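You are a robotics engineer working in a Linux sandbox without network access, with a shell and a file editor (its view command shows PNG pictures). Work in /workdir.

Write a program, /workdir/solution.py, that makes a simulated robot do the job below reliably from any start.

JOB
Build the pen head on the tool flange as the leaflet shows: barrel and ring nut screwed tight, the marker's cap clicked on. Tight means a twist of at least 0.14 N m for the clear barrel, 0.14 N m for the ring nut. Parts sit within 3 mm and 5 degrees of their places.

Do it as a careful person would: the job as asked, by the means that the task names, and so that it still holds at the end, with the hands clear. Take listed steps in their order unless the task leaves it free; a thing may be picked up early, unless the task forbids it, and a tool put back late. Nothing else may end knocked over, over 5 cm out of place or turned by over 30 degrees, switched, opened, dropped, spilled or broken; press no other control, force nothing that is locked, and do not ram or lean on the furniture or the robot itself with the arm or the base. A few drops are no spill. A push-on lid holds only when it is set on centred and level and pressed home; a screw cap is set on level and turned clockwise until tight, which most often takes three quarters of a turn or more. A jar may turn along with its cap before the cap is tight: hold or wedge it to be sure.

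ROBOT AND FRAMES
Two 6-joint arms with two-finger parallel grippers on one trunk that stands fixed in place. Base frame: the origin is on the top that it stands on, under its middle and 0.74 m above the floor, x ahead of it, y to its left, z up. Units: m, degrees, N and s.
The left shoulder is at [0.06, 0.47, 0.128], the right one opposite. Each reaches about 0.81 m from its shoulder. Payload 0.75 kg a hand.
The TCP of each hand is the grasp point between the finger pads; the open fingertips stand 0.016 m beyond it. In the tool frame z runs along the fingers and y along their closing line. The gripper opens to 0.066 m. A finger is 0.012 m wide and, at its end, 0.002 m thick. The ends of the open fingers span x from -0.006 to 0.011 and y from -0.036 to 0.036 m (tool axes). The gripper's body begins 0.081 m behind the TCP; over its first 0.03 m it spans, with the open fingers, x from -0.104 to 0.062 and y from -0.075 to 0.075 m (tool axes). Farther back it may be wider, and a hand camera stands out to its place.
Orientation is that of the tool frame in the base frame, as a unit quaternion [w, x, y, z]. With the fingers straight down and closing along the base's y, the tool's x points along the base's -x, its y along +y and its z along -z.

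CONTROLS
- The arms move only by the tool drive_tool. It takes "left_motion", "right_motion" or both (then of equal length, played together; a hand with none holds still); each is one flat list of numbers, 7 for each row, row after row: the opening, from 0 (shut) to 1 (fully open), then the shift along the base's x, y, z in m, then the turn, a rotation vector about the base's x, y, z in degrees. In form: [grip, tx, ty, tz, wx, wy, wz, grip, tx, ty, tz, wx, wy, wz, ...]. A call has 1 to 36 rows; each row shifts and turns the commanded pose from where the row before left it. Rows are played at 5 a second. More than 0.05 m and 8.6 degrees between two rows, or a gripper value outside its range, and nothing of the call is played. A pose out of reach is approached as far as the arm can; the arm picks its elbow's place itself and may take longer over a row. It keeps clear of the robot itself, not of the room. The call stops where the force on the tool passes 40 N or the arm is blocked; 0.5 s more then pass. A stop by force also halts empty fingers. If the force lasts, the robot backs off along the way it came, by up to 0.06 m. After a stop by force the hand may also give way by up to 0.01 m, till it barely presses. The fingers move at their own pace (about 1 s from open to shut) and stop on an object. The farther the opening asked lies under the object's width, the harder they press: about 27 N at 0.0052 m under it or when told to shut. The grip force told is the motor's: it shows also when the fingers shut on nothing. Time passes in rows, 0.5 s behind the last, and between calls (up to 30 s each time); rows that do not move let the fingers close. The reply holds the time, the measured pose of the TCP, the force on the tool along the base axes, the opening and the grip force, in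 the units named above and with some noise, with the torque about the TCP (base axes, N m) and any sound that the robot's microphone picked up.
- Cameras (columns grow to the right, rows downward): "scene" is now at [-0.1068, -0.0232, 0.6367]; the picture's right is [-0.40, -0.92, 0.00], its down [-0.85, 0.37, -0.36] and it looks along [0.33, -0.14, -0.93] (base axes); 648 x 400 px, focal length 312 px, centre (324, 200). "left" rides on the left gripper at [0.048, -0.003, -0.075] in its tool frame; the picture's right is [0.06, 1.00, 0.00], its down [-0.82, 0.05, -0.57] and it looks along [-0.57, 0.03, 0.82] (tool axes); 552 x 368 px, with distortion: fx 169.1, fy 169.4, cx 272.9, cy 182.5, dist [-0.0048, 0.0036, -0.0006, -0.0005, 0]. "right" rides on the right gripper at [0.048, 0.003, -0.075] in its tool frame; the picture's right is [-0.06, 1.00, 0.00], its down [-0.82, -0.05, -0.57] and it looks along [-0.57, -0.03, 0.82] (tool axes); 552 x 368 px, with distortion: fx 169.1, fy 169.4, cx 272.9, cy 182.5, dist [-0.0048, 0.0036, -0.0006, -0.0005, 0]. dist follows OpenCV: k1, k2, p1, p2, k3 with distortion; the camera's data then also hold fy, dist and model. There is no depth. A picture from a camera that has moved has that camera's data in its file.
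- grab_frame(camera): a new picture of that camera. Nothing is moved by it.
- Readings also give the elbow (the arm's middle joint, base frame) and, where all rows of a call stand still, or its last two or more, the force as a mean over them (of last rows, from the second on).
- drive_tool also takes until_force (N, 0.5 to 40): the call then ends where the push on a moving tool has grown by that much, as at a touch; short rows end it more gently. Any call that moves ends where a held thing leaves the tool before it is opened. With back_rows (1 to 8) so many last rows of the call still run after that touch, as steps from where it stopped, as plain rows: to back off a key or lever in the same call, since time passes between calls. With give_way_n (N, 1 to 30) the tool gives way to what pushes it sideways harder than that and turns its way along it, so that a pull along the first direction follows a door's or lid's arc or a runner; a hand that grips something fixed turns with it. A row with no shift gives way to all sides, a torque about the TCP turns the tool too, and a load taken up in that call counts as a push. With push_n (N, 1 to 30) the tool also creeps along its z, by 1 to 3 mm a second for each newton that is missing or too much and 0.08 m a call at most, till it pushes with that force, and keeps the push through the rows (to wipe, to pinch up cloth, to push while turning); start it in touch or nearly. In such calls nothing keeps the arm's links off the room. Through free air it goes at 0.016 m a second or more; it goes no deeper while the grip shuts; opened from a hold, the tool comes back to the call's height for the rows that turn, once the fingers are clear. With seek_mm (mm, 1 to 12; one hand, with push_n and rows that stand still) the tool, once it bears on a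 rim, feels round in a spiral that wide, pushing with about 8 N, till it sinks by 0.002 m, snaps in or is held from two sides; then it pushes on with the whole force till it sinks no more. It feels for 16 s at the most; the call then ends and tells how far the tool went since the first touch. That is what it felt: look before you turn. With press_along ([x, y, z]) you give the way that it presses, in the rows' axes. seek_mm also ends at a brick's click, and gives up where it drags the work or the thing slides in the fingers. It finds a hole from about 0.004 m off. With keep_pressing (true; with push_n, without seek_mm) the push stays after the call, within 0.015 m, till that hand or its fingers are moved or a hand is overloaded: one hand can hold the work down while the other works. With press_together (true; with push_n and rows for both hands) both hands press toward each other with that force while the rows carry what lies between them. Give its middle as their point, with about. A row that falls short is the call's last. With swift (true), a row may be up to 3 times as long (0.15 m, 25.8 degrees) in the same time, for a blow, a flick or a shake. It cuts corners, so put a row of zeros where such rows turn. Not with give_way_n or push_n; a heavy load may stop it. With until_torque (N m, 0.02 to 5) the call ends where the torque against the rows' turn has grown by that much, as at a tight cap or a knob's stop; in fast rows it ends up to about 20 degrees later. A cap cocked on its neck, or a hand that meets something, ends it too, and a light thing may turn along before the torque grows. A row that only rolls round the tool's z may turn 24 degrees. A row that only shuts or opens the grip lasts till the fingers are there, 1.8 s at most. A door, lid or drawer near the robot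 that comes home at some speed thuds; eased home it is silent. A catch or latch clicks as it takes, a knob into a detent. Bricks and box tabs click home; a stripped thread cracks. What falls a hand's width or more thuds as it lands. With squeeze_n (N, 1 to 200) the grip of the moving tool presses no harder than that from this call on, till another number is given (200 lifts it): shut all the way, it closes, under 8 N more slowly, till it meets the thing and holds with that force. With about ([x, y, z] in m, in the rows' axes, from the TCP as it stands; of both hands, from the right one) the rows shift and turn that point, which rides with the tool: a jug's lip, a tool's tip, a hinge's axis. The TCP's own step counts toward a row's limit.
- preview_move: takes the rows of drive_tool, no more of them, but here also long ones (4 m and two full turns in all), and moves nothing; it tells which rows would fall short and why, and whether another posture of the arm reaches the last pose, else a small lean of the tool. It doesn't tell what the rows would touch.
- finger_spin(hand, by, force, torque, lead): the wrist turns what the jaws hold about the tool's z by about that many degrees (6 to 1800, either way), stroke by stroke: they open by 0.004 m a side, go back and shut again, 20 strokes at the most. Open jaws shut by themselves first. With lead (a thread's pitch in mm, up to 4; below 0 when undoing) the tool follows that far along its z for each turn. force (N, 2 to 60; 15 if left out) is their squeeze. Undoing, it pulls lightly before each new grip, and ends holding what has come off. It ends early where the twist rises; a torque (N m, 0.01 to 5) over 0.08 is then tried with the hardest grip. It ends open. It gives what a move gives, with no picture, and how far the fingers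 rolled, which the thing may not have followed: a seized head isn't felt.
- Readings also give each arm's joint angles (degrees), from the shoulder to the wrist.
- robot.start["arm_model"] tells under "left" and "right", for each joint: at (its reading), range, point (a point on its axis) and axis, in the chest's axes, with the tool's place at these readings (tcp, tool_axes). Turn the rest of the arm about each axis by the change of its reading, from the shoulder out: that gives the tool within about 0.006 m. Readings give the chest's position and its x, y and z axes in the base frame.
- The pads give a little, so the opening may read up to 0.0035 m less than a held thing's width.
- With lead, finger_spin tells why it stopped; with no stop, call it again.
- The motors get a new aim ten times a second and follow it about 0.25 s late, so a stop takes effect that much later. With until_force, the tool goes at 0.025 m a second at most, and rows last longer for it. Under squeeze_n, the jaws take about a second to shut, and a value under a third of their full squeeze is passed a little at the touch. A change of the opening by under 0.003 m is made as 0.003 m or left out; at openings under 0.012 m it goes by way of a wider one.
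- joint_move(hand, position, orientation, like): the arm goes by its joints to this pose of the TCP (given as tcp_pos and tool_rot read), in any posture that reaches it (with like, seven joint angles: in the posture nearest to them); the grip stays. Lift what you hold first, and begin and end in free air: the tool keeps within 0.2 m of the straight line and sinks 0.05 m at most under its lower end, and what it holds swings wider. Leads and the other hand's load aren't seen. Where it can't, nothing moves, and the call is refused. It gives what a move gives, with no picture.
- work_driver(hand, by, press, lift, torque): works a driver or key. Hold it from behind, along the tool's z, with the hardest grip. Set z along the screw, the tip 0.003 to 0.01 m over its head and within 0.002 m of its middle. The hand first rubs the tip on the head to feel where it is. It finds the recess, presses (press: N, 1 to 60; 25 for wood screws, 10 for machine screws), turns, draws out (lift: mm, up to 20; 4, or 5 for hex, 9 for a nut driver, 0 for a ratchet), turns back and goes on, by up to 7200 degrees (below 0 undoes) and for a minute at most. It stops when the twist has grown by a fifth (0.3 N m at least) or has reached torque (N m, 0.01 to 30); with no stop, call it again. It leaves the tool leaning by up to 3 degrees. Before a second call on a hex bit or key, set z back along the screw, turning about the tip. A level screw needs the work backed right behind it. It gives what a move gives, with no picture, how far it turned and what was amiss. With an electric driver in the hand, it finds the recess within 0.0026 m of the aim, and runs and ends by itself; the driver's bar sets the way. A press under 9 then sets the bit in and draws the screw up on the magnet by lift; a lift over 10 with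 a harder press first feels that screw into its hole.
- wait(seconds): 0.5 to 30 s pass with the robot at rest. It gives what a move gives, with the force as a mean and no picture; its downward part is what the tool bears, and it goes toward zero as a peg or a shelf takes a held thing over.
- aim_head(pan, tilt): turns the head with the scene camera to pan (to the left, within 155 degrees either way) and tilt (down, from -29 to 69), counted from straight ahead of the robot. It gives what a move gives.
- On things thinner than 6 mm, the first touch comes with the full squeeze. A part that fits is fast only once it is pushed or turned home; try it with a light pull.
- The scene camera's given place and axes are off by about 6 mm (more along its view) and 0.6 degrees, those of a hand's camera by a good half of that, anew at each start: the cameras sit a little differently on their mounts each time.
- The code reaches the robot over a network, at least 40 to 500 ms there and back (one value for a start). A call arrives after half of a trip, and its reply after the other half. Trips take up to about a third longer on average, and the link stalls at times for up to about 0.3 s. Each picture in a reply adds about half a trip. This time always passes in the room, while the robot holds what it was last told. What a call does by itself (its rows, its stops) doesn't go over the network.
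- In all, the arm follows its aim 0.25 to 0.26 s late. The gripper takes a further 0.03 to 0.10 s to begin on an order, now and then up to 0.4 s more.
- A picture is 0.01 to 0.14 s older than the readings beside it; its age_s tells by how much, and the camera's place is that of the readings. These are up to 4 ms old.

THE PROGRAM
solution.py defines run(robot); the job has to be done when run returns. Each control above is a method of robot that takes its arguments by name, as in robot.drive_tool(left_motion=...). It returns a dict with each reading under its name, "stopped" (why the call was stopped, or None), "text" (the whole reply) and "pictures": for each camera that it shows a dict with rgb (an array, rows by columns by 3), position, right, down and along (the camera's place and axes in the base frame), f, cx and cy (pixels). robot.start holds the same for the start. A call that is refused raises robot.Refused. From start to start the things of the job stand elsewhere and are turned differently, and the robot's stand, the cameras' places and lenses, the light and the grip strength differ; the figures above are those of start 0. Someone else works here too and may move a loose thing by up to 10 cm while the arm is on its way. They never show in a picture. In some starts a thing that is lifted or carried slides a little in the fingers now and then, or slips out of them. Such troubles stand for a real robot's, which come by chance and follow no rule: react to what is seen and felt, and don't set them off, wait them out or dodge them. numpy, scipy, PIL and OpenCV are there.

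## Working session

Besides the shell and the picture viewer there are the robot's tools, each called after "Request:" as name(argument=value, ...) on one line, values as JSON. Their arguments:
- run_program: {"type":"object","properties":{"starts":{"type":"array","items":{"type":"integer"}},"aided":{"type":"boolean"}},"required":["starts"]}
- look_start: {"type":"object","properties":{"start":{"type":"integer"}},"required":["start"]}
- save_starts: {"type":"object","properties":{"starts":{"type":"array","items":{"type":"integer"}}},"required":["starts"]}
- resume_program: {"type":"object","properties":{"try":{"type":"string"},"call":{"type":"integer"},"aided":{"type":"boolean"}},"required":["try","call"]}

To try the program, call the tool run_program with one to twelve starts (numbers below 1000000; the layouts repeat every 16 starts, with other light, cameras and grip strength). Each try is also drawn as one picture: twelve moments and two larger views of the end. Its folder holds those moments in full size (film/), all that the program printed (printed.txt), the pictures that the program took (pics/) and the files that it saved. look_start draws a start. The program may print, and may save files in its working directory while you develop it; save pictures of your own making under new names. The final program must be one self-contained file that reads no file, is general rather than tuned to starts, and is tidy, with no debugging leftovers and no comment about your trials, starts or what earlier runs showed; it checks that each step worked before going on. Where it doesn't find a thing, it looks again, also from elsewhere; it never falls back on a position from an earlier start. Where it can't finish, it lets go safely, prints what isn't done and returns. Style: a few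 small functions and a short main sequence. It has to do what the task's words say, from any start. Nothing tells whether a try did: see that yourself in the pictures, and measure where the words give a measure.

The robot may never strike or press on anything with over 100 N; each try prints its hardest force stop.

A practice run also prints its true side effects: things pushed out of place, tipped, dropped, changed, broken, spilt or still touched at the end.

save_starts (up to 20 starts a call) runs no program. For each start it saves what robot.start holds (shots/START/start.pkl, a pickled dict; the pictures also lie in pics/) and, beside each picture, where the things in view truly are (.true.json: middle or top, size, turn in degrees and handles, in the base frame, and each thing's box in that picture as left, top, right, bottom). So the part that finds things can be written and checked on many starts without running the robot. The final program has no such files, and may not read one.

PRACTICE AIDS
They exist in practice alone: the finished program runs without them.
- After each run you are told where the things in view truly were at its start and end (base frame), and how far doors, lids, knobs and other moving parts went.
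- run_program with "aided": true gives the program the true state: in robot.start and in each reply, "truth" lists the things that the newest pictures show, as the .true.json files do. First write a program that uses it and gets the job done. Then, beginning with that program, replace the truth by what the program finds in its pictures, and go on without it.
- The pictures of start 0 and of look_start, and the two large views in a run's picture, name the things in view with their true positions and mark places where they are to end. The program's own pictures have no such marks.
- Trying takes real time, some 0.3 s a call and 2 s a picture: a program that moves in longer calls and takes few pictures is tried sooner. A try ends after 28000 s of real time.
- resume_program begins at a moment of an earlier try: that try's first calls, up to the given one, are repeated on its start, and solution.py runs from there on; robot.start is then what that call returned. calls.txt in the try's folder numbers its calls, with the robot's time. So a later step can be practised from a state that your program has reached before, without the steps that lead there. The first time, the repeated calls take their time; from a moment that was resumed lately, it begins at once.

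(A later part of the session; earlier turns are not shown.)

```bash
cd /workdir && cat src/f_bench.py src/g_hands.py
```

```text
# ---------------------------------------------------------------- the bench

def fill(xs, ys, zs, pitch=15):
    """Points throughout a box whose ranges are given in mm."""
    return np.array(list(itertools.product(*[np.linspace(a, b, int((b - a) / pitch) + 2) for a, b in (xs, ys, zs)]))) * MM


# A way to go about a task: how well it is liked, the arm, the poses that it passes and the opening that it needs.
Plan = collections.namedtuple('Plan', 'liking arm poses width', defaults=[None])
LIKELY = 0.3  # the least score at which a part counts as seen

# The flange, the stand with its parts and the leaflet, each with the region (middle in m, spans in mm) searched for it.
FULL_STAND = sum((placed(part.solids, SLOTS[part.name]) for part in make_parts() if part.name in SLOTS), STAND)
FIXTURES = [(FLANGE, (0.14, 0, 0), (100, 160, 0)), (FULL_STAND, (0.14, -0.2, 0), (100, 120, 0)),
            (LEAFLET, (0.25, 0, 0), (90, 150, 0))]
PALM_POINTS = np.vstack([fill(*np.c_[solid.corners.min(0), solid.corners.max(0)] / MM) for solid in PALM])
PALM_POINTS = PALM_POINTS[(PALM_POINTS[:, 2] > -0.14) | (np.hypot(*PALM_POINTS[:, :2].T) < 0.043)]


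def finger_points(width):
    ends = np.array([solid.corners.reshape(3, 4, 3) for solid in fingers(width)])
    return np.vstack([np.linspace(ends[:, k], ends[:, k + 1], count).reshape(-1, 3) for k, count in ((0, 12), (1, 4))])


def distance(points, bodies):
    """How far each point is at least from all of these bodies."""
    nearest = np.full(len(points), np.inf)
    for body in bodies:
        local = apply(inverse(body.pose), points)
        for solid in body.solids:
            nearest = np.minimum(nearest, (local @ solid.faces[:, :3].T + solid.faces[:, 3]).max(1))
    return nearest


def raised(pose, height):
    return moved(pose, UP * max(height - pose[2, 3], 0))


class Bench:
    """The two arms and what is known to be around them."""

    def __init__(self, robot):
        self.robot = robot
        self.arms = left, right = Arm(robot, 'left'), Arm(robot, 'right')
        left.twin, right.twin = right, left
        self.parts = {part.name: part for part in make_parts()}
        self.fixtures = [Body(TRUNK + WALL, frame())]
        self.flange, self.head_mount = None, frame()
        self.built, self.racked = [], []

    def holder(self, part):
        return next((arm for arm in self.arms if arm.load is part), None)

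    def is_over_flange(self, part):
        return apart(part.place, self.flange.place) < 0.015

    def hand(self, arm, pose=None):
        return Body(PALM + fingers(arm.width), arm.pose if pose is None else pose)

    def things(self, *without):
        for arm in self.arms:
            if arm.load:
                arm.load.pose = arm.pose @ arm.hold
        return [body for body in self.fixtures + [part for part in self.parts.values() if part.known] if body not in without]

    def overview(self):
        picture = self.robot.grab_frame(camera='scene')['pictures']['scene']
        return View(picture, camera_pose(picture) @ self.head_mount)

    def room(self, arm, poses, bodies, width=None, floor=-1.0):
        """The least room left around the hand and its load at these poses; the palm needs more than the fingers."""
        near = finger_points(arm.width if width is None else width)
        if arm.load:
            near = np.vstack([near, apply(arm.hold, arm.load.corners[::4])])
        counts = len(near), len(PALM_POINTS), 10
        needs, floors = np.repeat([0, 8 * MM, 45 * MM], counts), np.repeat([floor, max(floor, 0), 0], counts)
        clouds = [np.vstack([apply(pose, np.vstack([near, PALM_POINTS])), arm.forearm(pose)]) for pose in poses]
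        return min((np.minimum(distance(cloud, bodies), cloud[:, 2] - floors) - needs).min() for cloud in clouds)

    def routes(self, arm, goal):
        """Routes to a pose that keep clear of everything: the wide ones, shortest first, then the narrow ones."""
        start, bodies = arm.pose, self.things(arm.load) + [self.hand(arm.twin)]
        enough = min(25 * MM, self.room(arm, [start, goal], bodies, floor=0.02) - 2 * MM)
        routes, narrow = [[goal]], []
        for height in (0.1, 0.14, 0.19, 0.23, 0.27)[0 if arm.load else 1:]:  # a load is carried low, in case it falls
            up, over = raised(start, height), raised(goal, height)
            hub = hand_pose([0.15, arm.side * 0.25, max(up[2, 3], over[2, 3])], arm.side * 90 * DEG)
            routes += [[up, over, goal], [up, hub, over, goal], [moved(start, UP * 0.04), hub, moved(goal, UP * 0.04), goal]]
        for route in routes:
            postures = [arm.q, *map(arm.posture, route)]
            if all(q is not None for q in postures):
                poses = [pose for a, b in pairs(postures) for pose in arm.way(a + arm.offsets, b + arm.offsets, 0.02)]
                room = self.room(arm, poses, bodies, floor=0.02)
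                if room >= enough:
                    yield route
                elif room >= 0:
                    narrow.append((room, route))
        yield from (route for _, route in ranked(narrow))

    def try_travel(self, arm, goal, *then):
        """Go to a pose if the robot allows a route to it and on through further poses; returns whether it did."""
        routes = itertools.islice(self.routes(arm, goal), 6 if arm.load else 3)
        route = next((route for route in routes if arm.may(*route, *then)), [])
        for pose in route:
            arm.trail.append(pose)
            if np.abs(pose_gap(pose, arm.pose)).max() > 5 * MM:
                if arm.move(pose)['stopped'] or np.linalg.norm(pose[:3, 3] - arm.pose[:3, 3]) > 0.03:
                    raise Trouble(f'the {arm.name} hand was stopped on its way')
        return bool(route)

    def begin(self, task, plans, bodies, floor=-1.0):
        """Go to the start of the best plan that can be carried out, and return it. Lack of room for the hand, opened
        to the plan's width, a wound-up wrist and mishaps are taken off a plan's liking, which is in metres."""
        queue = sorted((-plan.liking, False, index) for index, plan in enumerate(plans))
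        while queue:
            cost, rated, index = heapq.heappop(queue)
            _, arm, poses, width = plans[index]
            if rated and width and arm.grip != min(width / FULL_OPENING, 1):
                arm.open_to(width)
            if rated and self.try_travel(arm, *poses):
                return plans[index]
            if not rated and all(map(arm.can, poses)):
                room = self.room(arm, poses, bodies, width, floor)
                if room > -2 * MM:
                    cost += max(15 * MM - room, 0) + 1.5 * MM * abs(arm.posture(poses[0])[5])
                    heapq.heappush(queue, (cost + 0.015 * arm.mishaps_at(poses[-1]), True, index))
        raise Trouble(f'no room to {task}')

    def park(self, *arms):
        """Bring hands out of the way; one that has no free route first goes back the way that it came."""
        for arm in arms:
            while np.linalg.norm(arm.home[:3, 3] - arm.pose[:3, 3]) > 0.03 and not self.try_travel(arm, arm.home):
                if not arm.trail:
                    raise Trouble(f'no free way for the {arm.name} hand')
                arm.move(arm.trail.pop(), stride=15 * MM)
            arm.trail = []

    def find_fixtures(self):
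        """A picture of the head's, and the fixtures in it; while one of them is missing, the head turns and looks again."""
        for pan in (None, 0, -25, 25):
            if pan is not None:
                self.robot.aim_head(pan=pan, tilt=64)
            view, found = self.overview(), []
            for solids, middle, spans in FIXTURES:
                found.append(find_fixture(view, solids, middle, spans, found + self.fixtures))
            if min(body.support for body in found) > 0.3:
                return view, found
        raise Trouble('the flange, the stand or the leaflet is not in sight')

    def survey(self):
        """Find the fixtures, and calibrate the arms and the head's camera on them."""
        for arm in self.arms:
            arm.move(raised(moved(arm.pose, [-0.03, (arm.shoulder[1] - arm.pose[1, 3]) / 4, 0]), 0.28))
        self.park(*self.arms)
        view, (self.flange, stand, leaflet) = self.find_fixtures()
        given, seen_at = view.pose, self.flange.place
        calibrate(self.arms, self.flange)
        for body in (stand, leaflet):
            body.believe(moved(body.pose, self.flange.place - seen_at), (10, 10, 0), (0, 0, 3))
        view.believe(moved(given, self.flange.place - seen_at), 10, 0.7)
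        fit([view], [self.flange, stand, leaflet], self.fixtures, reaches=(6, 5, 4, 3, 2, 1.5))
        self.head_mount = inverse(given) @ view.pose
        self.fixtures += [self.flange, Body(STAND, stand.pose), leaflet]
        for name, slot in SLOTS.items():
            self.parts[name].pose, self.parts[name].known = frame(pos=apply(stand.pose, np.array(slot) * MM)), True
            self.racked.append(self.parts[name])

    def note_mishap(self, part):
        """Remember how things stood when a step failed, so that the next try goes about it otherwise."""
        for arm in self.arms:
            arm.mishaps.append(arm.pose)
        if part.known or self.is_over_flange(part):
            part.mishaps.append(part.pose)
        part.is_upset = True

    def find(self, view, part):
        """Look for a loose part in a picture; places where it could not be picked up count for less."""
        found = ranked((score * 0.75 ** len(part.mishaps_near(pose)), pose) for score, pose in spot(view, part, self.things(part)))
        part.known = bool(found) and found[0][0] > LIKELY
        if part.known:
            part.pose = found[0][1]
        return part.known

    def take_stock(self):
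        """See with the head where the loose parts are."""
        self.park(*self.arms)
        view = self.overview()
        loose = [part for part in self.parts.values() if part not in self.built + self.racked]
        for part in sorted(loose, key=lambda part: -part.radius):
            self.find(view, part)

    def search(self, part):
        """Look all over the bench with the hands' cameras."""
        for arm in self.arms:
            self.park(arm.twin)
            for x, aside, yaw in ((0.0, 0.25, 180), (0.2, 0.28, 135), (0.12, 0.1, 90), (0.0, 0.15, 90)):
                pose = hand_pose([x, arm.side * aside, 0.24], arm.side * yaw * DEG)
                if self.try_travel(arm, pose) and self.find(arm.look(), part):
                    return self.park(arm)
        part.mishaps = []
        raise Trouble(f'the {part.name} is nowhere to be seen')


# ---------------------------------------------------------------- picking

PAD_MIDDLE = 2 * MM  # along the tool's x
FINGERTIP = 17 * MM  # along the tool's z
PLAY = 14 * MM  # how much wider than a part the fingers open
LEAN = 12.5 * DEG  # a part in line with the fingers to within this can be set in


def pinching(place, yaw, pitch=0.0, depth=0.0):
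    """The hand's pose with the fingertips at a place or some way beyond it."""
    return hand_pose(place, yaw, pitch) @ frame(pos=(-PAD_MIDDLE, 0, depth - FINGERTIP))


def end_grasp(part, yaw):
    """The hand's pose, in the part's frame, for holding it from its upper end."""
    return pinching(UP * part.pinch, yaw)


def grasps(part, pitch):
    """The poses of this pitch in which the fingers close on a resting part, each with what speaks against it.
    Leaning fingers reach past its axis where they can, or they might squeeze it out."""
    place, yaw = part.at(part.pinch), np.arctan2(part.axis[1], part.axis[0])
    if part.axis[2] > 0.9:
        place = part.at(part.pinch + 0.7 * min(part.length - part.pinch, 11 * MM) * abs(np.sin(pitch)))
    if abs(part.axis[2]) > 0.9:
        yaws = (-30, -15, 0, 15, 30, 150, 165, 180, 195, 210) if part.name == 'cap' else range(0, 360, 10)
        depths = [(0.0, 7 * MM), (0.02, 1.5 * MM)] if abs(pitch) > LEAN else [(0.0, 0.0)]
        options = [(flaw, pinching(place, yaw * DEG, pitch, depth)) for yaw in yaws for flaw, depth in depths]
    else:
        holds = [(0.0, part.pinch, yaw), (0.08, part.length / 2, yaw + np.pi / 2)]
        if part.is_long:
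            holds = [(0.0, part.pinch - 0.032, yaw), (0.004, part.pinch - 0.045, yaw), (0.04, 0.8 * part.length, yaw)]
        options = [(flaw + 2 * shallow, pinching(part.at(height), way + back, pitch, 5 * MM - shallow))
                   for flaw, height, way in holds for back in (0, np.pi) for shallow in (0, 3.5 * MM)]
    return [(flaw, moved(pose, UP * max(2 * MM - apply(pose, finger_points(0))[:, 2].min(), 0))) for flaw, pose in options]


def over(grasp, part, clearance=30 * MM):
    """The pose straight above a grasp in which the fingertips are clear of the part."""
    top = apply(part.pose, part.corners)[:, 2].max()
    return moved(grasp, UP * (top + clearance - apply(grasp, finger_points(0))[:, 2].min()))


def aptness(part, grasp):
    """1 for a grasp from the part's upper end, and less the more it is off that. A long part that lies, or one that is
    taken by its ends, is best approached squarely."""
    lengthwise = -grasp[:3, 2] @ part.axis
    if part.is_endwise(grasp):
        return -grasp[2, 2]
    return np.sqrt(max(1 - lengthwise ** 2, 0)) if part.is_long and part.axis[2] < 0.9 else lengthwise


def hover(bench, part, arms):
    """Bring an open hand over the part, for the aptest grasp that there is room for.
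    Returns the arm and the grasp in the part's frame."""
    plans = []
    for arm, pitch in itertools.product(arms, np.arange(-50, 51, 5) * DEG):
        for flaw, grasp in grasps(part, pitch):
            apt = aptness(part, grasp)
            liking = 0.06 * apt + 5 * MM * (apt > np.cos(LEAN)) - 0.03 * apart(grasp[:3, 3], arm.shoulder) - flaw
            plans.append(Plan(liking, arm, [over(grasp, part), moved(grasp, -UP * 2 * MM)], part.width_in(grasp) + PLAY))
    plan = bench.begin(f'take the {part.name}', plans, bench.things(part))
    return plan.arm, inverse(part.pose) @ moved(plan.poses[1], UP * 2 * MM)


def look_around(bench, part):
    """Pictures of a part from two sides, with nothing before it and the hand clear of it however it rests."""
    views, arms, bodies, middle = [], bench.arms, bench.things(part), part.at(part.length / 2)
    sweep = Body([rod(None, part.length / MM / 2 + 15, 0, part.length / MM + 25, sides=8)], frame(pos=middle * [1, 1, 0]))
    stances = list(itertools.product(np.arange(0, 360, 30) * DEG, (40 * DEG, 30 * DEG, 18 * DEG), (0.14, 0.18, 0.23, 0.28)))
    for _ in range(2):
        plans = []
        for arm, (yaw, slant, away) in itertools.product(arms, stances):
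            sight = np.linspace(middle, middle + away * unit(UP + np.tan(slant) * heading(yaw)), 20)
            pose = hand_pose(middle, yaw, slant - 15 * DEG)
            novelty = sum(abs(np.cross(heading(yaw), unit((view.place - middle) * [1, 1, 0]))[2]) for view in views)
            liking = 0.04 * novelty + 0.04 * slant - 0.2 * away - 0.03 * apart(middle, arm.shoulder)
            liking += 5 * min(distance(sight[3:], bodies).min(), 12 * MM)
            plans.append(Plan(liking, arm, [moved(pose, sight[-1] - (pose @ arm.mount)[:3, 3])], FULL_OPENING))
        arm = bench.begin(f'look at the {part.name}', plans, bodies + [sweep]).arm
        views, arms = views + [arm.look()], [arm]
    bench.park(arm)
    return views


def examine(bench, part):
    """Make out how a part rests that has fallen or been put down."""
    score, pose = identify(look_around(bench, part), part, bench.things(part))
    if score < LIKELY * (2 if part.colour == 'white' else 1):  # any patch of light is white
        raise Trouble(f'the {part.name} is not where it was seen')
    part.pose = pose


def refine(bench, arm, part):
    """Find a resting part in a hand's picture; returns how far its ends are from where they were thought to be."""
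    view, others, before = arm.look(), bench.things(part), part.ends
    if part in bench.racked:
        slide([view], part, others, (12, 12, 0), 1)
    else:
        score, pose = rate(view, part, part.pose, others, 10)
        if score < LIKELY:
            raise Trouble(f'the {part.name} is no longer where it was seen')
        part.pose = pose
    standing = abs(part.axis[2]) > 0.9
    fit([view], [part.believe(part.pose, (3, 3, 1) if standing else 2, 0.1 if standing else (5, 5, 0))], others)
    if part in bench.racked and part.support < 0.3:
        bench.racked.remove(part)
        raise Trouble(f'the {part.name} is not in its stand')
    return np.linalg.norm(part.ends - before, axis=1).max()


def approach(bench, part):
    """Hover over a part, lower and lower, until it is seen where it is thought to be; returns the arm and the grasp."""
    arm, grasp = hover(bench, part, bench.arms)
    if bench.is_over_flange(part):
        return arm, part.pose @ grasp
    refine(bench, arm, part)
    for _ in range(3):
        grasp = hover(bench, part, [arm])[1]
        arm.settle(over(part.pose @ grasp, part, 8 * MM), 1.5 * MM)
        if refine(bench, arm, part) < 4 * MM:
            return arm, part.pose @ grasp
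    raise Trouble(f'the {part.name} cannot be made out')


def glide(arm, goal, stride, patience=8 * MM):
    """Move up or down in short steps, steering back to the vertical through a pose at each.
    Returns False, with the push taken off again, if the hand falls behind because something stops it."""
    owed = 0.0
    for _ in range(80):
        gap, height = pose_gap(goal, arm.pose), arm.pose[2, 3]
        if abs(gap[2]) < 1.5 * MM:
            return True
        gap[2] = np.clip(gap[2], -stride, stride)
        arm.nudge(gap)
        behind = gap[2] - (arm.pose[2, 3] - height)
        owed = owed + behind if behind / gap[2] > 0.5 else 0.0
        if abs(owed) > patience:
            arm.drive([np.r_[-UP * owed * 0.7, 0, 0, 0]])
            break
    return False


def close_on(arm, part, squeeze=200):
    """Shut the fingers and make sure by their opening that they have the part."""
    arm.open_to(0, squeeze_n=squeeze)
    if not -(8 if part.is_long else 4) * MM < arm.width - part.width_in(arm.pose) < 4 * MM:
        raise Trouble(f'the fingers missed the {part.name}')


def centred(arm, part):
    """A part's pose in the hand once the closing fingers have pushed it into their middle."""
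    hold = inverse(arm.pose) @ part.pose
    hold = moved(hold, rotation=swing(hold[:3, 2], hold[:3, 2] * ([0, 1, 0] if part.is_endwise(arm.pose) else [1, 0, 1])))
    return moved(hold, (0, -apply(hold, UP * part.length / 2)[1], 0))


def pick(bench, part):
    """Take hold of a part, and lift it unless it is in its place on the flange."""
    arm, grasp = approach(bench, part)
    arm.settle(over(grasp, part, 6 * MM), 1.5 * MM)
    if not glide(arm, grasp, 6 * MM) and arm.pose[2, 3] > grasp[2, 3] + 4 * MM:
        raise Trouble(f'the fingers were stopped above the {part.name}')
    arm.settle(grasp, 0.8 * MM, 6)
    close_on(arm, part)
    arm.load, arm.hold = part, centred(arm, part)
    bench.racked = [other for other in bench.racked if other is not part]
    part.mishaps, part.laid = [], np.zeros(3)
    if not part.is_set_in:
        glide(arm, moved(grasp, UP * 45 * MM), 12 * MM, 20 * MM)
    return arm


def let_go(arm, part):
    if arm.load:
        part.pose, arm.load = arm.pose @ arm.hold, None
    arm.open_to(part.width_in(arm.pose) + PLAY)


def put_down(bench, arm):
    """Set the load on a free spot of the bench, as near to upright as the hand can lean and the part can stand."""
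    part, bodies, plans = arm.load, bench.things(arm.load), []
    lean = 0.0 if part.is_endwise(arm.pose) else np.arctan2(arm.hold[0, 2], -arm.hold[2, 2])
    spots = [np.array([x, arm.side * aside, 0]) for x in (0.02, 0.06, 0.1, 0.14, 0.18) for aside in (0.12, 0.16, 0.2, 0.24)]
    stances = list(itertools.product((-1, 1) if part.name == 'marker' else range(-2, 3), np.arange(0, 360, 30) * DEG))
    for place, limit in itertools.product(spots, (50 * DEG, 38 * DEG)):
        liking = 0.3 * min(distance(place[None] + UP * 5 * MM, bodies)[0], 0.06) - 0.02 * apart(place, arm.foot)
        for quarters, yaw in stances:
            pitch = quarters * 90 * DEG - lean
            pose = pinching(place, yaw, np.clip(pitch, -limit, limit))
            pose = moved(pose, -UP * part.lowest(pose @ arm.hold))
            flaw = 0.05 * quarters ** 2 + max(abs(pitch) - limit, 0) ** 2 + 0.01 * abs(np.sin(yaw)) * (quarters % 2)
            plans.append(Plan(liking - flaw, arm, [moved(pose, UP * 0.03), pose]))
    pose = bench.begin(f'put the {part.name} down', plans, bodies).poses[1]
    glide(arm, moved(pose, -UP * 2 * MM), 5 * MM, 7 * MM)
    let_go(arm, part)
    part.is_upset, part.laid = True, part.axis * [1, 1, 0]
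    glide(arm, over(arm.pose, part), 12 * MM, 20 * MM)


# ---------------------------------------------------------------- handing over

def meetings(bench, giver):
    """Plans for showing the upper end of the load so that the other hand has room to take it."""
    part, taker, bodies = giver.load, giver.twin, bench.things(giver.load)
    for aside, pitch, roll in itertools.product((0.09, 0.04), np.radians([30, 45, 60]), np.arange(0, 360, 15) * DEG):
        give = hand_pose(bench.flange.place + [0.02, aside, 0.21], giver.side * 90 * DEG, pitch) @ frame(turn(UP * roll))
        shown = give @ giver.hold
        if shown[2, 2] > 0.6 and giver.can(give):
            rooms = [bench.room(taker, plan.poses, bodies + [bench.hand(giver, give)], plan.width)
                     for plan in takings(taker, part, shown) if all(map(taker.can, plan.poses))]
            if rooms:
                liking = min(max(rooms), 15 * MM) + 0.005 * shown[2, 2] + 0.02 * aside - 0.02 * abs(pitch - 45 * DEG)
                yield Plan(liking, giver, [give])


def takings(taker, part, shown):
    """Plans for taking a part that is held out at a pose."""
    ends = [shown @ end_grasp(part, yaw * DEG) for yaw in range(0, 360, 30)]
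    return [Plan(0, taker, [moved(end, shown[:3, 2] * 0.05), end], part.waist + PLAY) for end in ends]


def measure_offered(bench, giver):
    """Look with both hands at a part that is held out; update how it is held, as the taking hand sees it."""
    part, views = giver.load, [giver.twin.look(), giver.look()]
    hands = [bench.hand(arm) for arm in bench.arms]
    part.pose = giver.pose @ giver.hold
    fit(views[1:], [part.believe(part.pose, 2, (3, 3, 0))], hands, reaches=(6, 4, 3, 2))
    before = part.place
    slide(views[:1], part, hands, (6, 6, 6), 1)
    views[1].believe(moved(views[1].pose, part.place - before), 3, 1)
    fit(views, [part.believe(part.pose, 3, (3, 3, 0))], hands)
    giver.hold = inverse(giver.pose) @ part.pose


def hand_over(bench, giver):
    """Pass a long part that was picked up lying to the other hand, which holds it from its upper end."""
    part, taker, task = giver.load, giver.twin, f'hand the {giver.load.name} over'
    bench.begin(task, list(meetings(bench, giver)), bench.things(part))
    shown = giver.pose @ giver.hold
    grasp = inverse(shown) @ bench.begin(task, takings(taker, part, shown), bench.things(part) + [bench.hand(giver)]).poses[1]

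    def take(short):
        return giver.pose @ giver.hold @ frame(pos=UP * short) @ grasp

    for short in (0.05, 0.03):
        taker.settle(take(short), 1.5 * MM)
        measure_offered(bench, giver)
    taker.settle(take(0.025), 1.5 * MM)
    taker.move(take(0), stride=8 * MM)
    taker.settle(take(0), 0.8 * MM)
    close_on(taker, part)
    taker.load, taker.hold, giver.load = part, inverse(taker.pose) @ giver.pose @ giver.hold, None
    giver.open_to(part.waist + 2 * PLAY)
    giver.move(giver.pose @ frame(pos=-0.07 * UP), stride=15 * MM)
    bench.park(giver)
    return taker
```

```bash
cd /workdir && cat runs/057_start651/printed.txt | tail -20 | cut -c1-300; cat tmp/pics.py; python tmp/pics.py 057_start651 155 158 161 168 175 223 231 313
```

```text
The pen head is built.
import sys; sys.path.insert(0,'/workdir')
from dbg import *
# pics.py RUN call... : pictures taken at these calls
L=pickle.load(open(last(sys.argv[1])+'/log.pkl','rb'))
ims=[]
for p in L['pics']:
    if str(p['call']) in sys.argv[2:]:
        im=np.ascontiguousarray(p['pic']['rgb'][:,:,::-1]); im=cv2.copyMakeBorder(im,0,400-im.shape[0],0,648-im.shape[1],0); cv2.putText(im,f"{p['call']} {p['cam']}",(3,14),0,0.5,(0,255,255),1); ims.append(im)
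mont(ims,'/workdir/tmp/m.png',min(len(ims),int(os.environ.get('C',2))))
```

View /workdir/tmp/m.png

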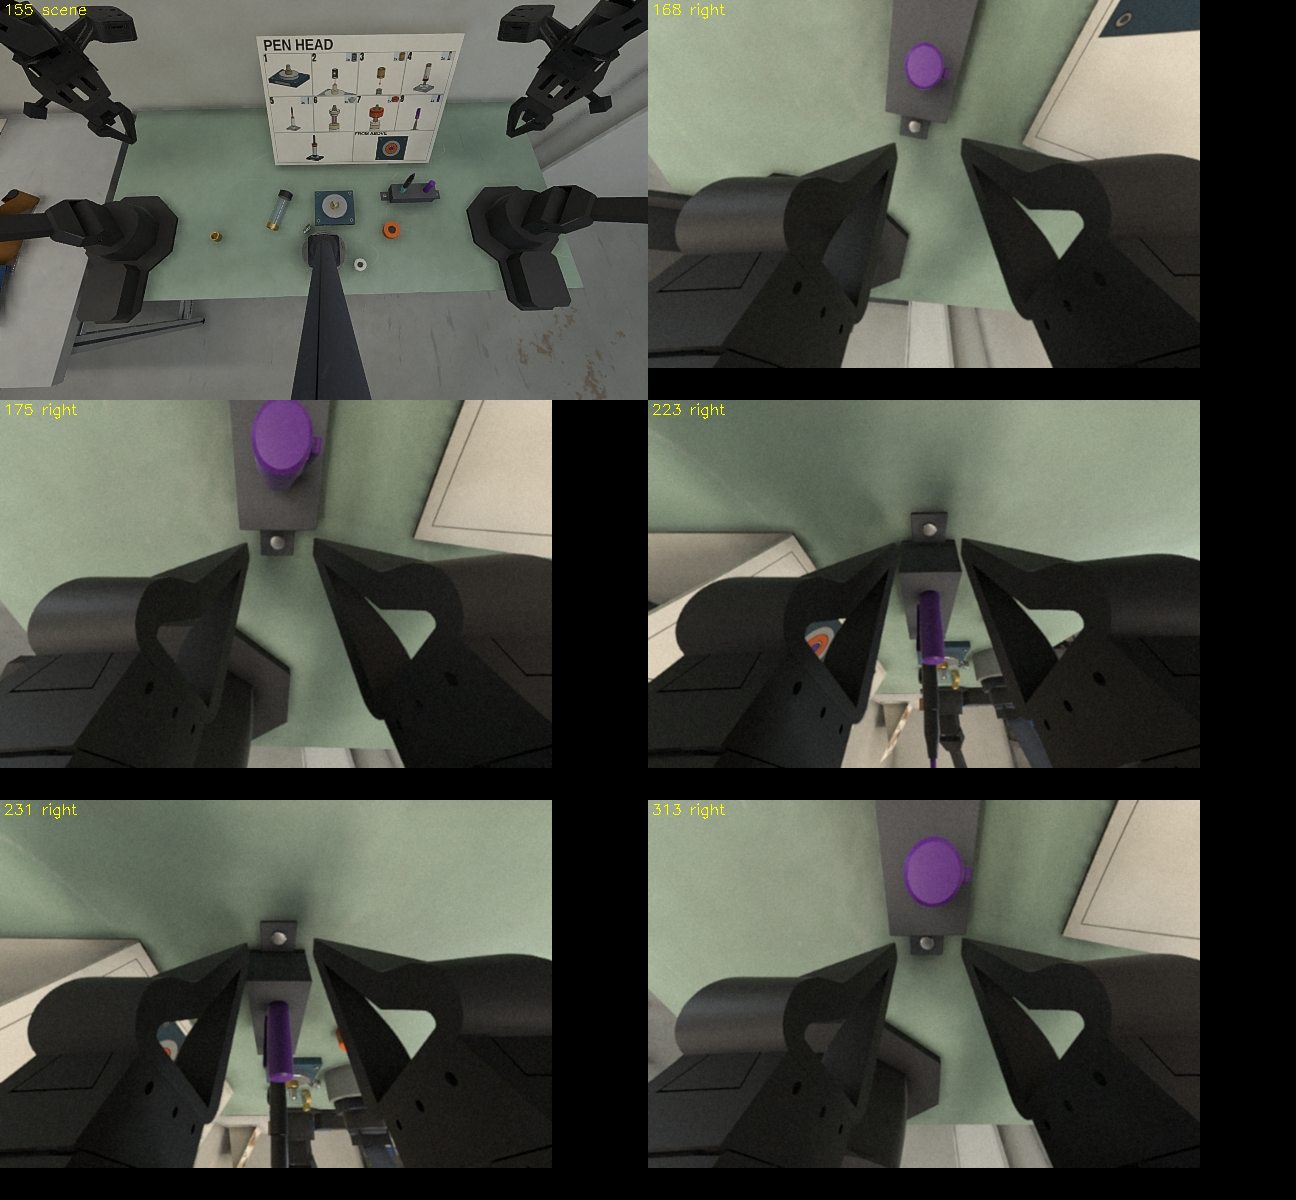

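```bash
cd /workdir && cat src/c_shapes.py src/d_vision.py src/d_zparts.py
```

```text
# ---------------------------------------------------------------- shapes

class Solid:
    """A convex piece of a thing, from its corners in mm. Without a material it only hides what is behind it."""

    def __init__(self, corners, material=None):
        self.corners, self.material = np.array(corners, float) * MM, material
        self.faces = np.unique(ConvexHull(self.corners).equations.round(8), axis=0)


def lathe(material, *rings, at=(0, 0), sides=32):
    """A round solid from (radius, height) pairs."""
    around = np.arange(sides) * 2 * np.pi / sides
    return Solid([(at[0] + r * np.cos(a), at[1] + r * np.sin(a), z) for r, z in rings for a in around], material)


def rod(material, radius, low, high, **where):
    return lathe(material, (radius, low), (radius, high), **where)


def block(material, xs, ys, zs):
    return Solid(list(itertools.product(xs, ys, zs)), material)


def taper(material, *sections):
    """A solid from rectangular sections: (x range, y range, z)."""
    return Solid([(x, y, z) for xs, ys, z in sections for x in xs for y in ys], material)


def placed(solids, at):
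    return [Solid(solid.corners / MM + at, solid.material) for solid in solids]


def fingers(width):
    sections = (((-2.5, 8.8), (-0.3, 2), 17.5), ((-17, 27.5), (5.5, 24), -44), ((-18, 23), (6, 25), -80))
    return [taper(None, *[(xs, side * (np.array(ys) + width / MM / 2), z) for xs, ys, z in sections]) for side in (1, -1)]


PALM = [block(None, (-24, 26), (-75, 75), (-103, -80)), rod(None, 40, -225, -103, sides=8),
        block(None, (-106, -30), (-26, 26), (-138, -92)), block(None, (25, 62), (-10, 10), (-92, -68))]
FLANGE = [block('blue', (-45, 45), (-50, 50), (0, 12.2)), rod(None, 31, 12.2, 21.8), rod('metal', 31.1, 21.8, 22, sides=48),
          *[rod('metal', 4.1, 15, 15.2, at=at, sides=16) for at in itertools.product((-36, 36), (-41, 41))],
          rod('brass', 9.9, 22, 33.5), rod(None, 5.5, 33.5, 52)]
STAND = [block('black', (-20, 20), (-53, 53), (0, 40)), block(None, (-11, 11), (-75, 75), (0, 6))]
SLOTS = {'marker': (0, 30, 4), 'cap': (0, -30, 34)}  # where the stand holds its parts
LEAFLET = [taper('white', ((0, 2), (-212, 212), 0), ((151, 153), (-212, 212), 265)),
           taper(None, ((4, 195), (-208, 208), 0), ((152, 156), (-208, 208), 262))]
WALL = [block(None, (435, 500), (-700, 700), (0, 700))]
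TRUNK = [rod(None, 52, 0, 45, sides=12), rod(None, 42, 45, 95, sides=12),
         taper(None, ((-22, 24), (-22, 22), 70), ((-240, -195), (-22, 22), 600)),
         *[rod(None, radius, 0, height, at=(60, y), sides=12) for y in (-470, 470) for radius, height in ((92, 22), (66, 150))]]


# ---------------------------------------------------------------- seeing

TABLE_COLOUR = np.array([132.0, 148.0, 130.0])

# For each material, the mix of red, green and blue in which it stands out; with none, any change of colour counts.
CONTRAST = {
    'blue': (-1.0, 0.0, 0.0), 'metal': (1.0, 0.0, 0.0), 'brass': (1.0, 0.0, -1.0), 'orange': (0.8, -0.8, 0.0),
    'white': (0.6, 0.0, 0.4), 'black': (-0.3, -0.4, -0.3), 'purple': (0.5, -1.0, 0.5), 'teal': (-1.0, 1.0, 0.0),
    'clear': (-0.5, -0.5, 1.0), 'steel': (0.0, 0.0, 0.0), 'hole': (0.0, 0.0, 0.0),
}

PALE = (None, 'white', 'metal', 'steel', 'clear', 'hole', 'purple')
LOOKALIKES = {'white': PALE, 'steel': (*PALE, 'black'), 'teal': ('blue', 'white'), 'brass': ('brass',)}


class Body:
    """Something with a pose, and with how sure that pose is: mm along and degrees about its own axes."""

    def __init__(self, solids, pose, shift=0.0, tilt=0.0):
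        self.solids = solids
        self.believe(pose, shift, tilt)

    def believe(self, pose, shift=0.0, tilt=0.0):
        self.pose = self.prior = pose
        self.doubt = np.r_[np.broadcast_to(shift, 3) * MM, np.broadcast_to(tilt, 3) * DEG] + 1e-6
        return self

    @property
    def place(self):
        return self.pose[:3, 3]

    @property
    def axis(self):
        return self.pose[:3, 2]

    def at(self, height):
        return self.place + self.axis * height


class View(Body):
    """A picture, balanced on the table's green, and its camera."""

    def __init__(self, picture, pose, arm=None):
        super().__init__([], pose)
        self.arm = arm
        self.focal = np.array([picture['f'], picture.get('fy', picture['f'])])
        self.centre = np.array([picture['cx'], picture['cy']])
        self.lens = np.array(picture.get('dist', np.zeros(5)), float)
        rgb = picture['rgb'].astype(np.float32)
        self.image = cv2.GaussianBlur(rgb * (TABLE_COLOUR / table_colour(rgb)).astype(np.float32), (0, 0), 0.7)
        self.fingers = [] if arm is None else [Body(fingers(arm.width), arm.pose)]

    def project(self, points):
        local = (points - self.place) @ self.pose[:3, :3]
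        x, y = np.moveaxis(local[..., :2] / np.maximum(local[..., 2:], 5 * MM), -1, 0)
        k1, k2, p1, p2, _ = self.lens
        r2 = np.minimum(x * x + y * y, 5)
        radial = 1 + k1 * r2 + k2 * r2 * r2
        bent = [x * radial + 2 * p1 * x * y + p2 * (r2 + 2 * x * x), y * radial + p1 * (r2 + 2 * y * y) + 2 * p2 * x * y]
        return np.stack(bent, -1) * self.focal + self.centre

    def rays(self, pixels):
        flat = ((np.asarray(pixels, float) - self.centre) / self.focal).reshape(-1, 1, 2)
        flat = cv2.undistortPoints(flat, np.eye(3), self.lens)[:, 0]
        return (np.c_[flat, np.ones(len(flat))] @ self.pose[:3, :3].T).reshape(*np.shape(pixels)[:-1], 3)

    def on_level(self, pixels, height):
        rays = self.rays(pixels)
        return self.place + rays * (height - self.place[2]) / rays[..., 2:]

    def flow(self, points):
        """Pixels moved per metre that each point moves, as 2 by 3 matrices."""
        return np.stack([self.project(points + d) - self.project(points) for d in np.eye(3) * 1e-5], -1) / 1e-5

    def inside(self, pixels, margin=3):
        return np.all((pixels > margin) & (pixels < np.array(self.image.shape[1::-1]) - 1 - margin), axis=-1)


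def table_colour(rgb):
    small = cv2.resize(rgb, None, fx=0.25, fy=0.25, interpolation=cv2.INTER_AREA).reshape(-1, 3) + 1
    red, green, blue = np.log(small).T
    usable = (small[:, 1] > 60) & (small[:, 1] < 250) & (np.abs(red - blue) < 0.35)
    greenness = np.where(usable, green - (red + blue) / 2, -1)
    return np.median(small[greenness >= np.percentile(greenness, 95)], axis=0)


def sample(image, pixels):
    pixels = pixels.astype(np.float32)
    return cv2.remap(image, pixels[..., 0], pixels[..., 1], cv2.INTER_LINEAR, borderMode=cv2.BORDER_REPLICATE)


def likeness(colours, material):
    """From 0 to 1, how much these colours look like a material."""
    def ramp(value, none, full):
        return np.clip((value - none) / (full - none), 0, 1)

    level = colours.mean(-1) + 8
    red, blue = (colours[..., 0] - colours[..., 1]) / level, (colours[..., 2] - colours[..., 1]) / level
    grey = ramp(red + blue, -0.21, -0.09) * ramp(np.abs(red) + np.abs(blue), 0.35, 0.2)
    return {
        'orange': ramp(red, 0.4, 0.65) * ramp(blue, 0, -0.2), 'brass': ramp(blue, -0.22, -0.42) * ramp(red, 0.65, 0.48),
        'purple': ramp(red, 0.08, 0.25) * ramp(blue, 0.15, 0.4), 'teal': ramp(red, -0.22, -0.38) * ramp(level, 50, 80),
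        'white': grey * ramp(level, 130, 160), 'steel': grey * ramp(level, 40, 70),
        'clear': ramp(blue - red, 0.02, 0.08) * ramp(level, 80, 105), 'black': ramp(level, 110, 75), 'hole': level / -45,
    }[material]


def first_hit(view, pixels, bodies, through=('clear',)):
    """For each pixel, the solid that is seen there, or None."""
    rays = view.rays(pixels)
    nearest, seen = np.full(len(rays), np.inf), np.full(len(rays), None)
    for body in bodies:
        eye, local = apply(inverse(body.pose), view.place), rays @ body.pose[:3, :3]
        for solid in body.solids:
            if solid.material in through:
                continue
            corners = apply(body.pose, solid.corners)
            box, behind = view.project(corners), ((corners - view.place) @ view.axis).min() < 0.01
            near = np.flatnonzero(behind | np.all((pixels > box.min(0) - 2) & (pixels < box.max(0) + 2), axis=1))
            slope = local[near] @ solid.faces[:, :3].T + 1e-12
            reach = -(solid.faces[:, :3] @ eye + solid.faces[:, 3]) / slope
            enter, leave = np.where(slope < 0, reach, 0).max(1), np.where(slope > 0, reach, np.inf).min(1)
            hit = (0 < enter) & (enter < leave) & (enter < nearest[near])
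            nearest[near[hit]], seen[near[hit]] = enter[hit], solid
    return seen


class Outline:
    """Points on the visible borders of a body's solids in one view, with their outward normals in the picture."""

    def __init__(self, view, body, scene, through=('clear',)):
        self.view, self.body = view, body
        points, normals, owners = [], [], []
        for solid in body.solids:
            if solid.material in (None, *through):
                continue
            pixels = view.project(apply(body.pose, solid.corners))
            ring = cv2.convexHull(pixels.astype(np.float32), returnPoints=False)[:, 0]
            ring = np.r_[ring, ring[0]]
            sides = np.diff(pixels[ring], axis=0)
            marks = np.r_[0, np.cumsum(np.linalg.norm(sides, axis=1))]
            stops = np.linspace(0, marks[-1], int(np.clip(marks[-1] / 2, 8, 160)), endpoint=False) + 0.1
            points.append(np.transpose([np.interp(stops, marks, c) for c in solid.corners[ring].T]))
            normals.append(unit(sides[np.clip(np.searchsorted(marks, stops) - 1, 0, len(sides) - 1)]) @ [[0, -1], [1, 0]])
            owners += [solid] * len(stops)
        points, normals = np.vstack(points), np.vstack(normals)
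        pixels = view.project(apply(body.pose, points))
        flanks = np.r_[pixels - 0.5 * normals, pixels + 2 * normals]
        inner, outer = np.split(first_hit(view, flanks, scene + view.fingers, through), 2)
        keep = view.inside(pixels) & [a is s and (b is None or b.material != s.material)
                                      for s, a, b in zip(owners, inner, outer)]
        self.points, self.normals = points[keep], normals[keep]
        self.materials = np.array([s.material for s in owners])[keep]
        self.mix = np.array([CONTRAST[s.material] for s in owners], np.float32)[keep]

    @property
    def world(self):
        return apply(self.body.pose, self.points)

    def shades(self, pixels, outside):
        """How much each point's material stands out at these pixels (one row of them a point) from the outside."""
        change = sample(self.view.image, pixels) - sample(self.view.image, outside)
        any_change = 50 * np.tanh(np.linalg.norm(change - 0.6 * change.mean(-1, keepdims=True), axis=-1) / 50)
        return np.where(self.mix.any(1, keepdims=True), np.einsum('nkc,nc->nk', change, self.mix), any_change)

    def find_edges(self, reach):
        """Look along the normals for the nearest strong fall of contrast."""
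        pixels = self.view.project(self.world)
        steps = np.arange(-reach - 1, reach + 1.1, 0.25)
        across = pixels[:, None] + self.normals[:, None] * steps[:, None]
        shades = self.shades(across, across[:, -1:])
        fall, steps = shades[:, :-4] - shades[:, 4:], steps[2:-2]
        best = np.argmax(fall * np.exp(-0.5 * (steps / reach) ** 2), axis=1)
        strength = fall[np.arange(len(best)), best]
        weights = np.maximum(fall - 0.6 * strength[:, None], 0) * (np.abs(steps - steps[best, None]) < 1.6) + 1e-9
        self.edges = pixels + self.normals * ((weights @ steps) / weights.sum(1))[:, None]
        self.trust = np.clip((strength - 2) / 6, 0, 1)

    def misses(self):
        return np.sum((self.view.project(self.world) - self.edges) * self.normals, axis=1)

    def flanks(self, shifts, inward, outward):
        """Pixels just inside and just outside each point, for each of many shifts of the body."""
        pixels = self.view.project(self.world)[:, None] + np.einsum('nij,kj->nki', self.view.flow(self.world), shifts)
        return pixels - inward * self.normals[:, None], pixels + outward * self.normals[:, None]

    def response(self, shifts):
        """The summed edge strength for each shift."""
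        return np.clip(self.shades(*self.flanks(shifts, 1.5, 1.5)) / 25, -0.5, 1).sum(0)

    def match(self, shifts):
        """For each shift, how far each material's colour is inside its outline and not outside. One material scores
        up to 1; each further one adds to that if it is there and takes away if it is not."""
        inner, outer = (sample(self.view.image, pixels) for pixels in self.flanks(shifts, 1.3, 2))
        score = 0.3
        for material in set(self.materials):
            own = self.materials == material
            gain = np.clip(likeness(inner[own], material) - likeness(outer[own], material), -1, 1)
            score += gain.sum(0) / (own.sum() + 1) - (0.15 if material == 'clear' else 0.3)
        return score


def outlines(views, bodies, scene):
    found = [Outline(view, body, scene) for view in views for body in bodies]
    return [outline for outline in found if len(outline.points)]


def lattice(spans, step):
    return np.array(list(itertools.product(*[np.arange(-(s // step), s // step + 1) * step for s in spans]))) * MM


def slide(views, body, others, spans, step):
    """Shift a body to where its outline meets the strongest edges; spans and step in mm, along the base's axes."""
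    grid, seen = lattice(spans, step), outlines(views, [body], [body, *others])
    if seen:
        body.pose = moved(body.pose, grid[np.argmax(sum(outline.response(grid) for outline in seen))])


def fit(views, bodies, others=(), reaches=(4, 3, 2, 1.5, 1.5)):
    """Adjust cameras and bodies, each within its doubt, until outlines lie on edges. Each body gets its support:
    the share of its outline that does."""
    movers = [*views, *bodies]
    slot = {mover: slice(6 * i, 6 * i + 6) for i, mover in enumerate(movers)}
    for reach in reaches:
        seen = outlines(views, bodies, [*bodies, *others])
        for outline in seen:
            outline.find_edges(reach)
        for _ in range(3):
            normal, pull = np.zeros((6 * len(movers),) * 2), np.zeros(6 * len(movers))
            for mover in movers:
                own = np.kron(np.eye(2), mover.prior[:3, :3].T) / mover.doubt[:, None]
                normal[slot[mover], slot[mover]] = own.T @ own
                pull[slot[mover]] = own.T @ own @ pose_gap(mover.prior, mover.pose)
            for outline in seen:
                world, misses = outline.world, outline.misses()
                slope = np.einsum('ni,nij->nj', outline.normals, outline.view.flow(world))
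                rows = np.zeros((len(world), len(pull)))
                for mover, sign in ((outline.body, 1), (outline.view, -1)):
                    rows[:, slot[mover]] = sign * np.c_[slope, np.cross(world - mover.place, slope)]
                weights = 2 * outline.trust / (1 + (4 * misses / reach) ** 2)
                normal += rows.T @ (rows * weights[:, None])
                pull -= rows.T @ (weights * misses)
            change = np.linalg.solve(normal, pull)
            for mover in movers:
                mover.pose = moved(mover.pose, *np.split(change[slot[mover]], 2))
    for body in bodies:
        hits = [outline.trust * (np.abs(outline.misses()) < 0.8) for outline in seen if outline.body is body]
        body.support = np.concatenate(hits).mean() if sum(map(len, hits)) >= 8 else 0.0
    return seen


# ---------------------------------------------------------------- finding things

class Part(Body):
    """A loose round part; its origin is the middle of its lower end. Sizes are given in mm.

    colour, mark: its most telling material and how far up that is. waist: how thick it is where it is held.
    pinch: how far up the fingertips go. gates: the heights at which its lower end passes over or into something
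    on its way down. rest: the height at which it then stops. seat: its height once it is screwed or pressed home.
    slopes: the degrees by which its axis may rise when it lies on its side."""

    def __init__(self, name, solids, colour, mark, waist, pinch, gates, rest, seat=None, slopes=(0,)):
        super().__init__(solids, frame())
        self.name, self.colour, self.gates, self.slopes = name, colour, np.array(gates) * MM, np.array(slopes) * DEG
        self.mark, self.waist, self.pinch, self.rest, self.seat = np.array([mark, waist, pinch, rest, seat or rest]) * MM
        self.corners = np.vstack([solid.corners for solid in solids])
        self.length, self.radius = self.corners[:, 2].max(), self.corners[:, 1].max()
        self.patch = max(np.ptp(solid.corners, axis=0).max() for solid in solids if solid.material == colour) * 0.4
        self.is_long, self.is_faint = self.length > 0.09, colour == 'steel'
        self.known, self.is_set_in, self.is_upset, self.mishaps = False, False, False, []
        self.laid = np.zeros(3)  # the way that it pointed when it was last laid down

    @property
    def ends(self):
        return np.array([self.place, self.at(self.length)])

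    def is_endwise(self, hand):
        """Whether the fingers of a hand at this pose close on its two ends."""
        return abs(hand[:3, 1] @ self.axis) > 0.7

    def width_in(self, hand):
        return self.length if self.is_endwise(hand) else self.waist

    def mishaps_near(self, pose):
        """The poses, with the mark where this one has it, in which it seemed to rest when it could not be picked up."""
        return [other for other in self.mishaps if apart(apply(pose, UP * self.mark), apply(other, UP * self.mark)) < 0.025]

    def objections(self, pose):
        """How much speaks against its resting so: picking it up so has failed, or it was laid down the other way round."""
        return sum(pose[:3, 2] @ other[:3, 2] > 0.9 for other in self.mishaps_near(pose)) + (pose[:3, 2] @ self.laid < -0.5)

    def lowest(self, pose):
        return apply(pose, self.corners)[:, 2].min()

    def rests(self):
        """The poses in which it may rest on the bench, with its mark over the origin."""
        yaws = np.arange(0, 360, 6 if self.is_long else 15) * DEG
        lying = [heading(yaw) + np.tan(slope) * UP for yaw in yaws for slope in self.slopes]
        poses = [frame(), frame(turn([np.pi, 0, 0]))] + [along((0, 0, 0), axis) for axis in lying]
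        return [moved(pose, -pose[:3, 2] * self.mark * [1, 1, 0] - UP * self.lowest(pose)) for pose in poses]


def make_parts():
    """The parts, in the order of the leaflet."""
    return [
        Part('spring', [rod('steel', 8.1, 0, 24)],
             'steel', mark=12, waist=16.5, pinch=12, gates=[52], rest=32),
        Part('plunger', [lathe('brass', (9.6, 0), (10.4, 1), (10.4, 24)), rod('hole', 7.2, 24, 24.1)],
             'brass', mark=12, waist=21, pinch=12, gates=[56], rest=56),
        Part('barrel', [rod('black', 18, 0, 16), rod('clear', 12.5, 16, 88), rod('brass', 15, 88, 100)],
             'brass', mark=94, waist=30, pinch=82, gates=[80, 33], rest=26.5, seat=22, slopes=[-2]),
        Part('marker', [lathe('black', (5, 0), (6.2, 15.4)), rod(None, 6.3, 15.4, 19.6), rod('teal', 6.3, 19.6, 58.7),
                        rod(None, 6.3, 58.7, 62.6), lathe('black', (6.3, 62.6), (6.3, 90), (5.4, 105), (2.8, 119.5)),
                        lathe('purple', (2.3, 119.5), (1.8, 124), (0.7, 128))],
             'teal', mark=39, waist=13, pinch=72, gates=[122, 80], rest=62),
        Part('bush', [rod('white', 11, 0, 8), rod('white', 14.5, 8, 16), rod('hole', 7.3, 16, 16.1), rod('hole', 7.3, -0.1, 0)],
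             'white', mark=14, waist=29, pinch=10.5, gates=[190, 122], rest=114, slopes=[0, 25]),
        Part('nut', [rod('orange', 20.1, 0, 20), rod('hole', 9.2, 20, 20.1), rod('hole', 15.5, -0.1, 0)],
             'orange', mark=16, waist=40, pinch=9, gates=[190, 130], rest=119, seat=114.5),
        Part('cap', [lathe('purple', (7.4, 0), (7, 43), (5.8, 46)), block('purple', (6, 9.4), (-2, 2), (7, 42)),
                     rod('hole', 6, -0.1, 0)],
             'purple', mark=23, waist=15, pinch=24, gates=[190], rest=157, seat=156),
    ]


def find_fixture(view, solids, middle, spans, others):
    """Something that stands on the bench nearly square to the robot."""
    tries = [Body(solids, frame(turn(UP * yaw * DEG), middle)) for yaw in (0, -4, 4)]
    for body in tries:
        slide([view], body, others, spans, 3)
        fit([view], [body.believe(body.pose, (10, 10, 0), (0, 0, 5))], others)
    return max(tries, key=lambda body: body.support)


def patches(view, part, others, count=10):
    """The pixels where the part's colour stands out most as a patch of its size, away from things of like colour."""
    grid = lattice((250, 480, 0), 2).reshape(251, 481, 3) + [0.175 - 0.05 * part.is_long, 0, min(part.mark, part.radius)]
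    pixels, steep = view.project(grid), unit(grid - view.place)[..., 2] < -0.5
    seen = likeness(sample(view.image, pixels), part.colour) * (view.inside(pixels) & steep)
    taken = np.zeros(seen.shape, np.uint8)
    if seen.any():
        alike = LOOKALIKES.get(part.colour, (part.colour, 'white'))
        hits = first_hit(view, pixels[seen > 0], others + view.fingers, through=())
        taken[seen > 0] = [hit is not None and hit.material in alike for hit in hits]
    seen[cv2.dilate(taken, np.ones((7, 7))) > 0] = 0
    core, wide = (cv2.GaussianBlur(seen, (0, 0), k * part.patch / (2 * MM)) for k in (0.8, 2))
    score = core - 1.5 * wide
    peaks = (score > 0.02) & (score == cv2.dilate(score, np.ones((11, 11))))
    return pixels[peaks][np.argsort(-score[peaks])][:count]


def rate(view, part, pose, others, span):
    """How well the part matches the picture within a span in mm of a pose, and the pose where it matches best."""
    body, shifts = Body(part.solids, pose), lattice((span, span, 0), 1)
    outline = Outline(view, body, [body, *others], through=())
    if len(outline.points) < 6:
        return 0.0, pose
    scores = outline.match(shifts)
    return scores.max(), moved(pose, shifts[scores.argmax()])


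def spot(view, part, others):
    """Where and how the part may be resting on the bench or on something flat: (score, pose) pairs, best first."""
    found = []
    for pixel in patches(view, part, others):
        under = first_hit(view, pixel[None], others)[0]
        floor = 0 if under is None or under.corners[:, 2].max() > 0.041 else under.corners[:, 2].max()
        poses = [moved(rest, view.on_level(pixel, floor + apply(rest, UP * part.mark)[2]) * [1, 1, 0] + UP * floor)
                 for rest in part.rests()]
        spans = [12 if part.is_long and pose[2, 2] > 0.9 else 4 for pose in poses]
        found.append(ranked(rate(view, part, pose, others, span) for pose, span in zip(poses, spans))[0])
    return ranked(found)


def crossing(views, points):
    """Where the rays from each view through its own point come nearest to one another, and how near."""
    across = [np.eye(3) - np.outer(ray, ray) for ray in unit([point - view.place for view, point in zip(views, points)])]
    middle = np.linalg.solve(sum(across), sum(plane @ point for plane, point in zip(across, points)))
    return middle, 2 * np.linalg.norm(across[0] @ (middle - points[0]))


def identify(views, part, others):
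    """How a part rests, be it on or against something, from pictures taken from two sides: a score and a pose."""
    def rated(pose):
        scores, poses = zip(*[rate(view, part, pose, others, 6) for view in views])
        mark, gap = crossing(views, [apply(each, UP * part.mark) for each in poses])
        pose = moved(pose, mark - apply(pose, UP * part.mark))
        astray = max(gap - 3 * MM, 0) + max(-part.lowest(pose) - 3 * MM, 0)
        return np.mean(scores) - 20 * astray - 0.15 * part.objections(pose), pose

    def pointing(mark, axis):
        return rated(along(mark - unit(axis) * part.mark, axis))

    seen = [[view.on_level(pixel, 0) for pixel in patches(view, part, others)] for view in views]
    crossings = [crossing(views, points) for points in itertools.product(*seen)]
    marks = ranked((-apart(mark, part.at(part.mark)) - 3 * gap, mark) for mark, gap in crossings if gap < 15 * MM)
    if not marks:
        return rated(part.pose)
    free = ranked(pointing(marks[0][1], heading(2.4 * k) + UP * np.tan(np.arcsin(k / 80))) for k in range(-79, 80))
    for step in (8 * DEG, 4 * DEG):
        free = ranked(pointing(apply(pose, UP * part.mark), pose[:3, :3] @ (x, y, 1)) for _, pose in free[:4]
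                      for x, y in itertools.product((-step, 0, step), repeat=2))
    flat = [rated(moved(rest, apply(free[0][1], UP * part.mark) * [1, 1, 0])) for rest in part.rests()]
    flat = [(score + 0.16, moved(pose, -UP * part.lowest(pose))) for score, pose in flat if part.lowest(pose) < 5 * MM]
    return ranked([free[0], rated(part.pose), *flat])[0]
```

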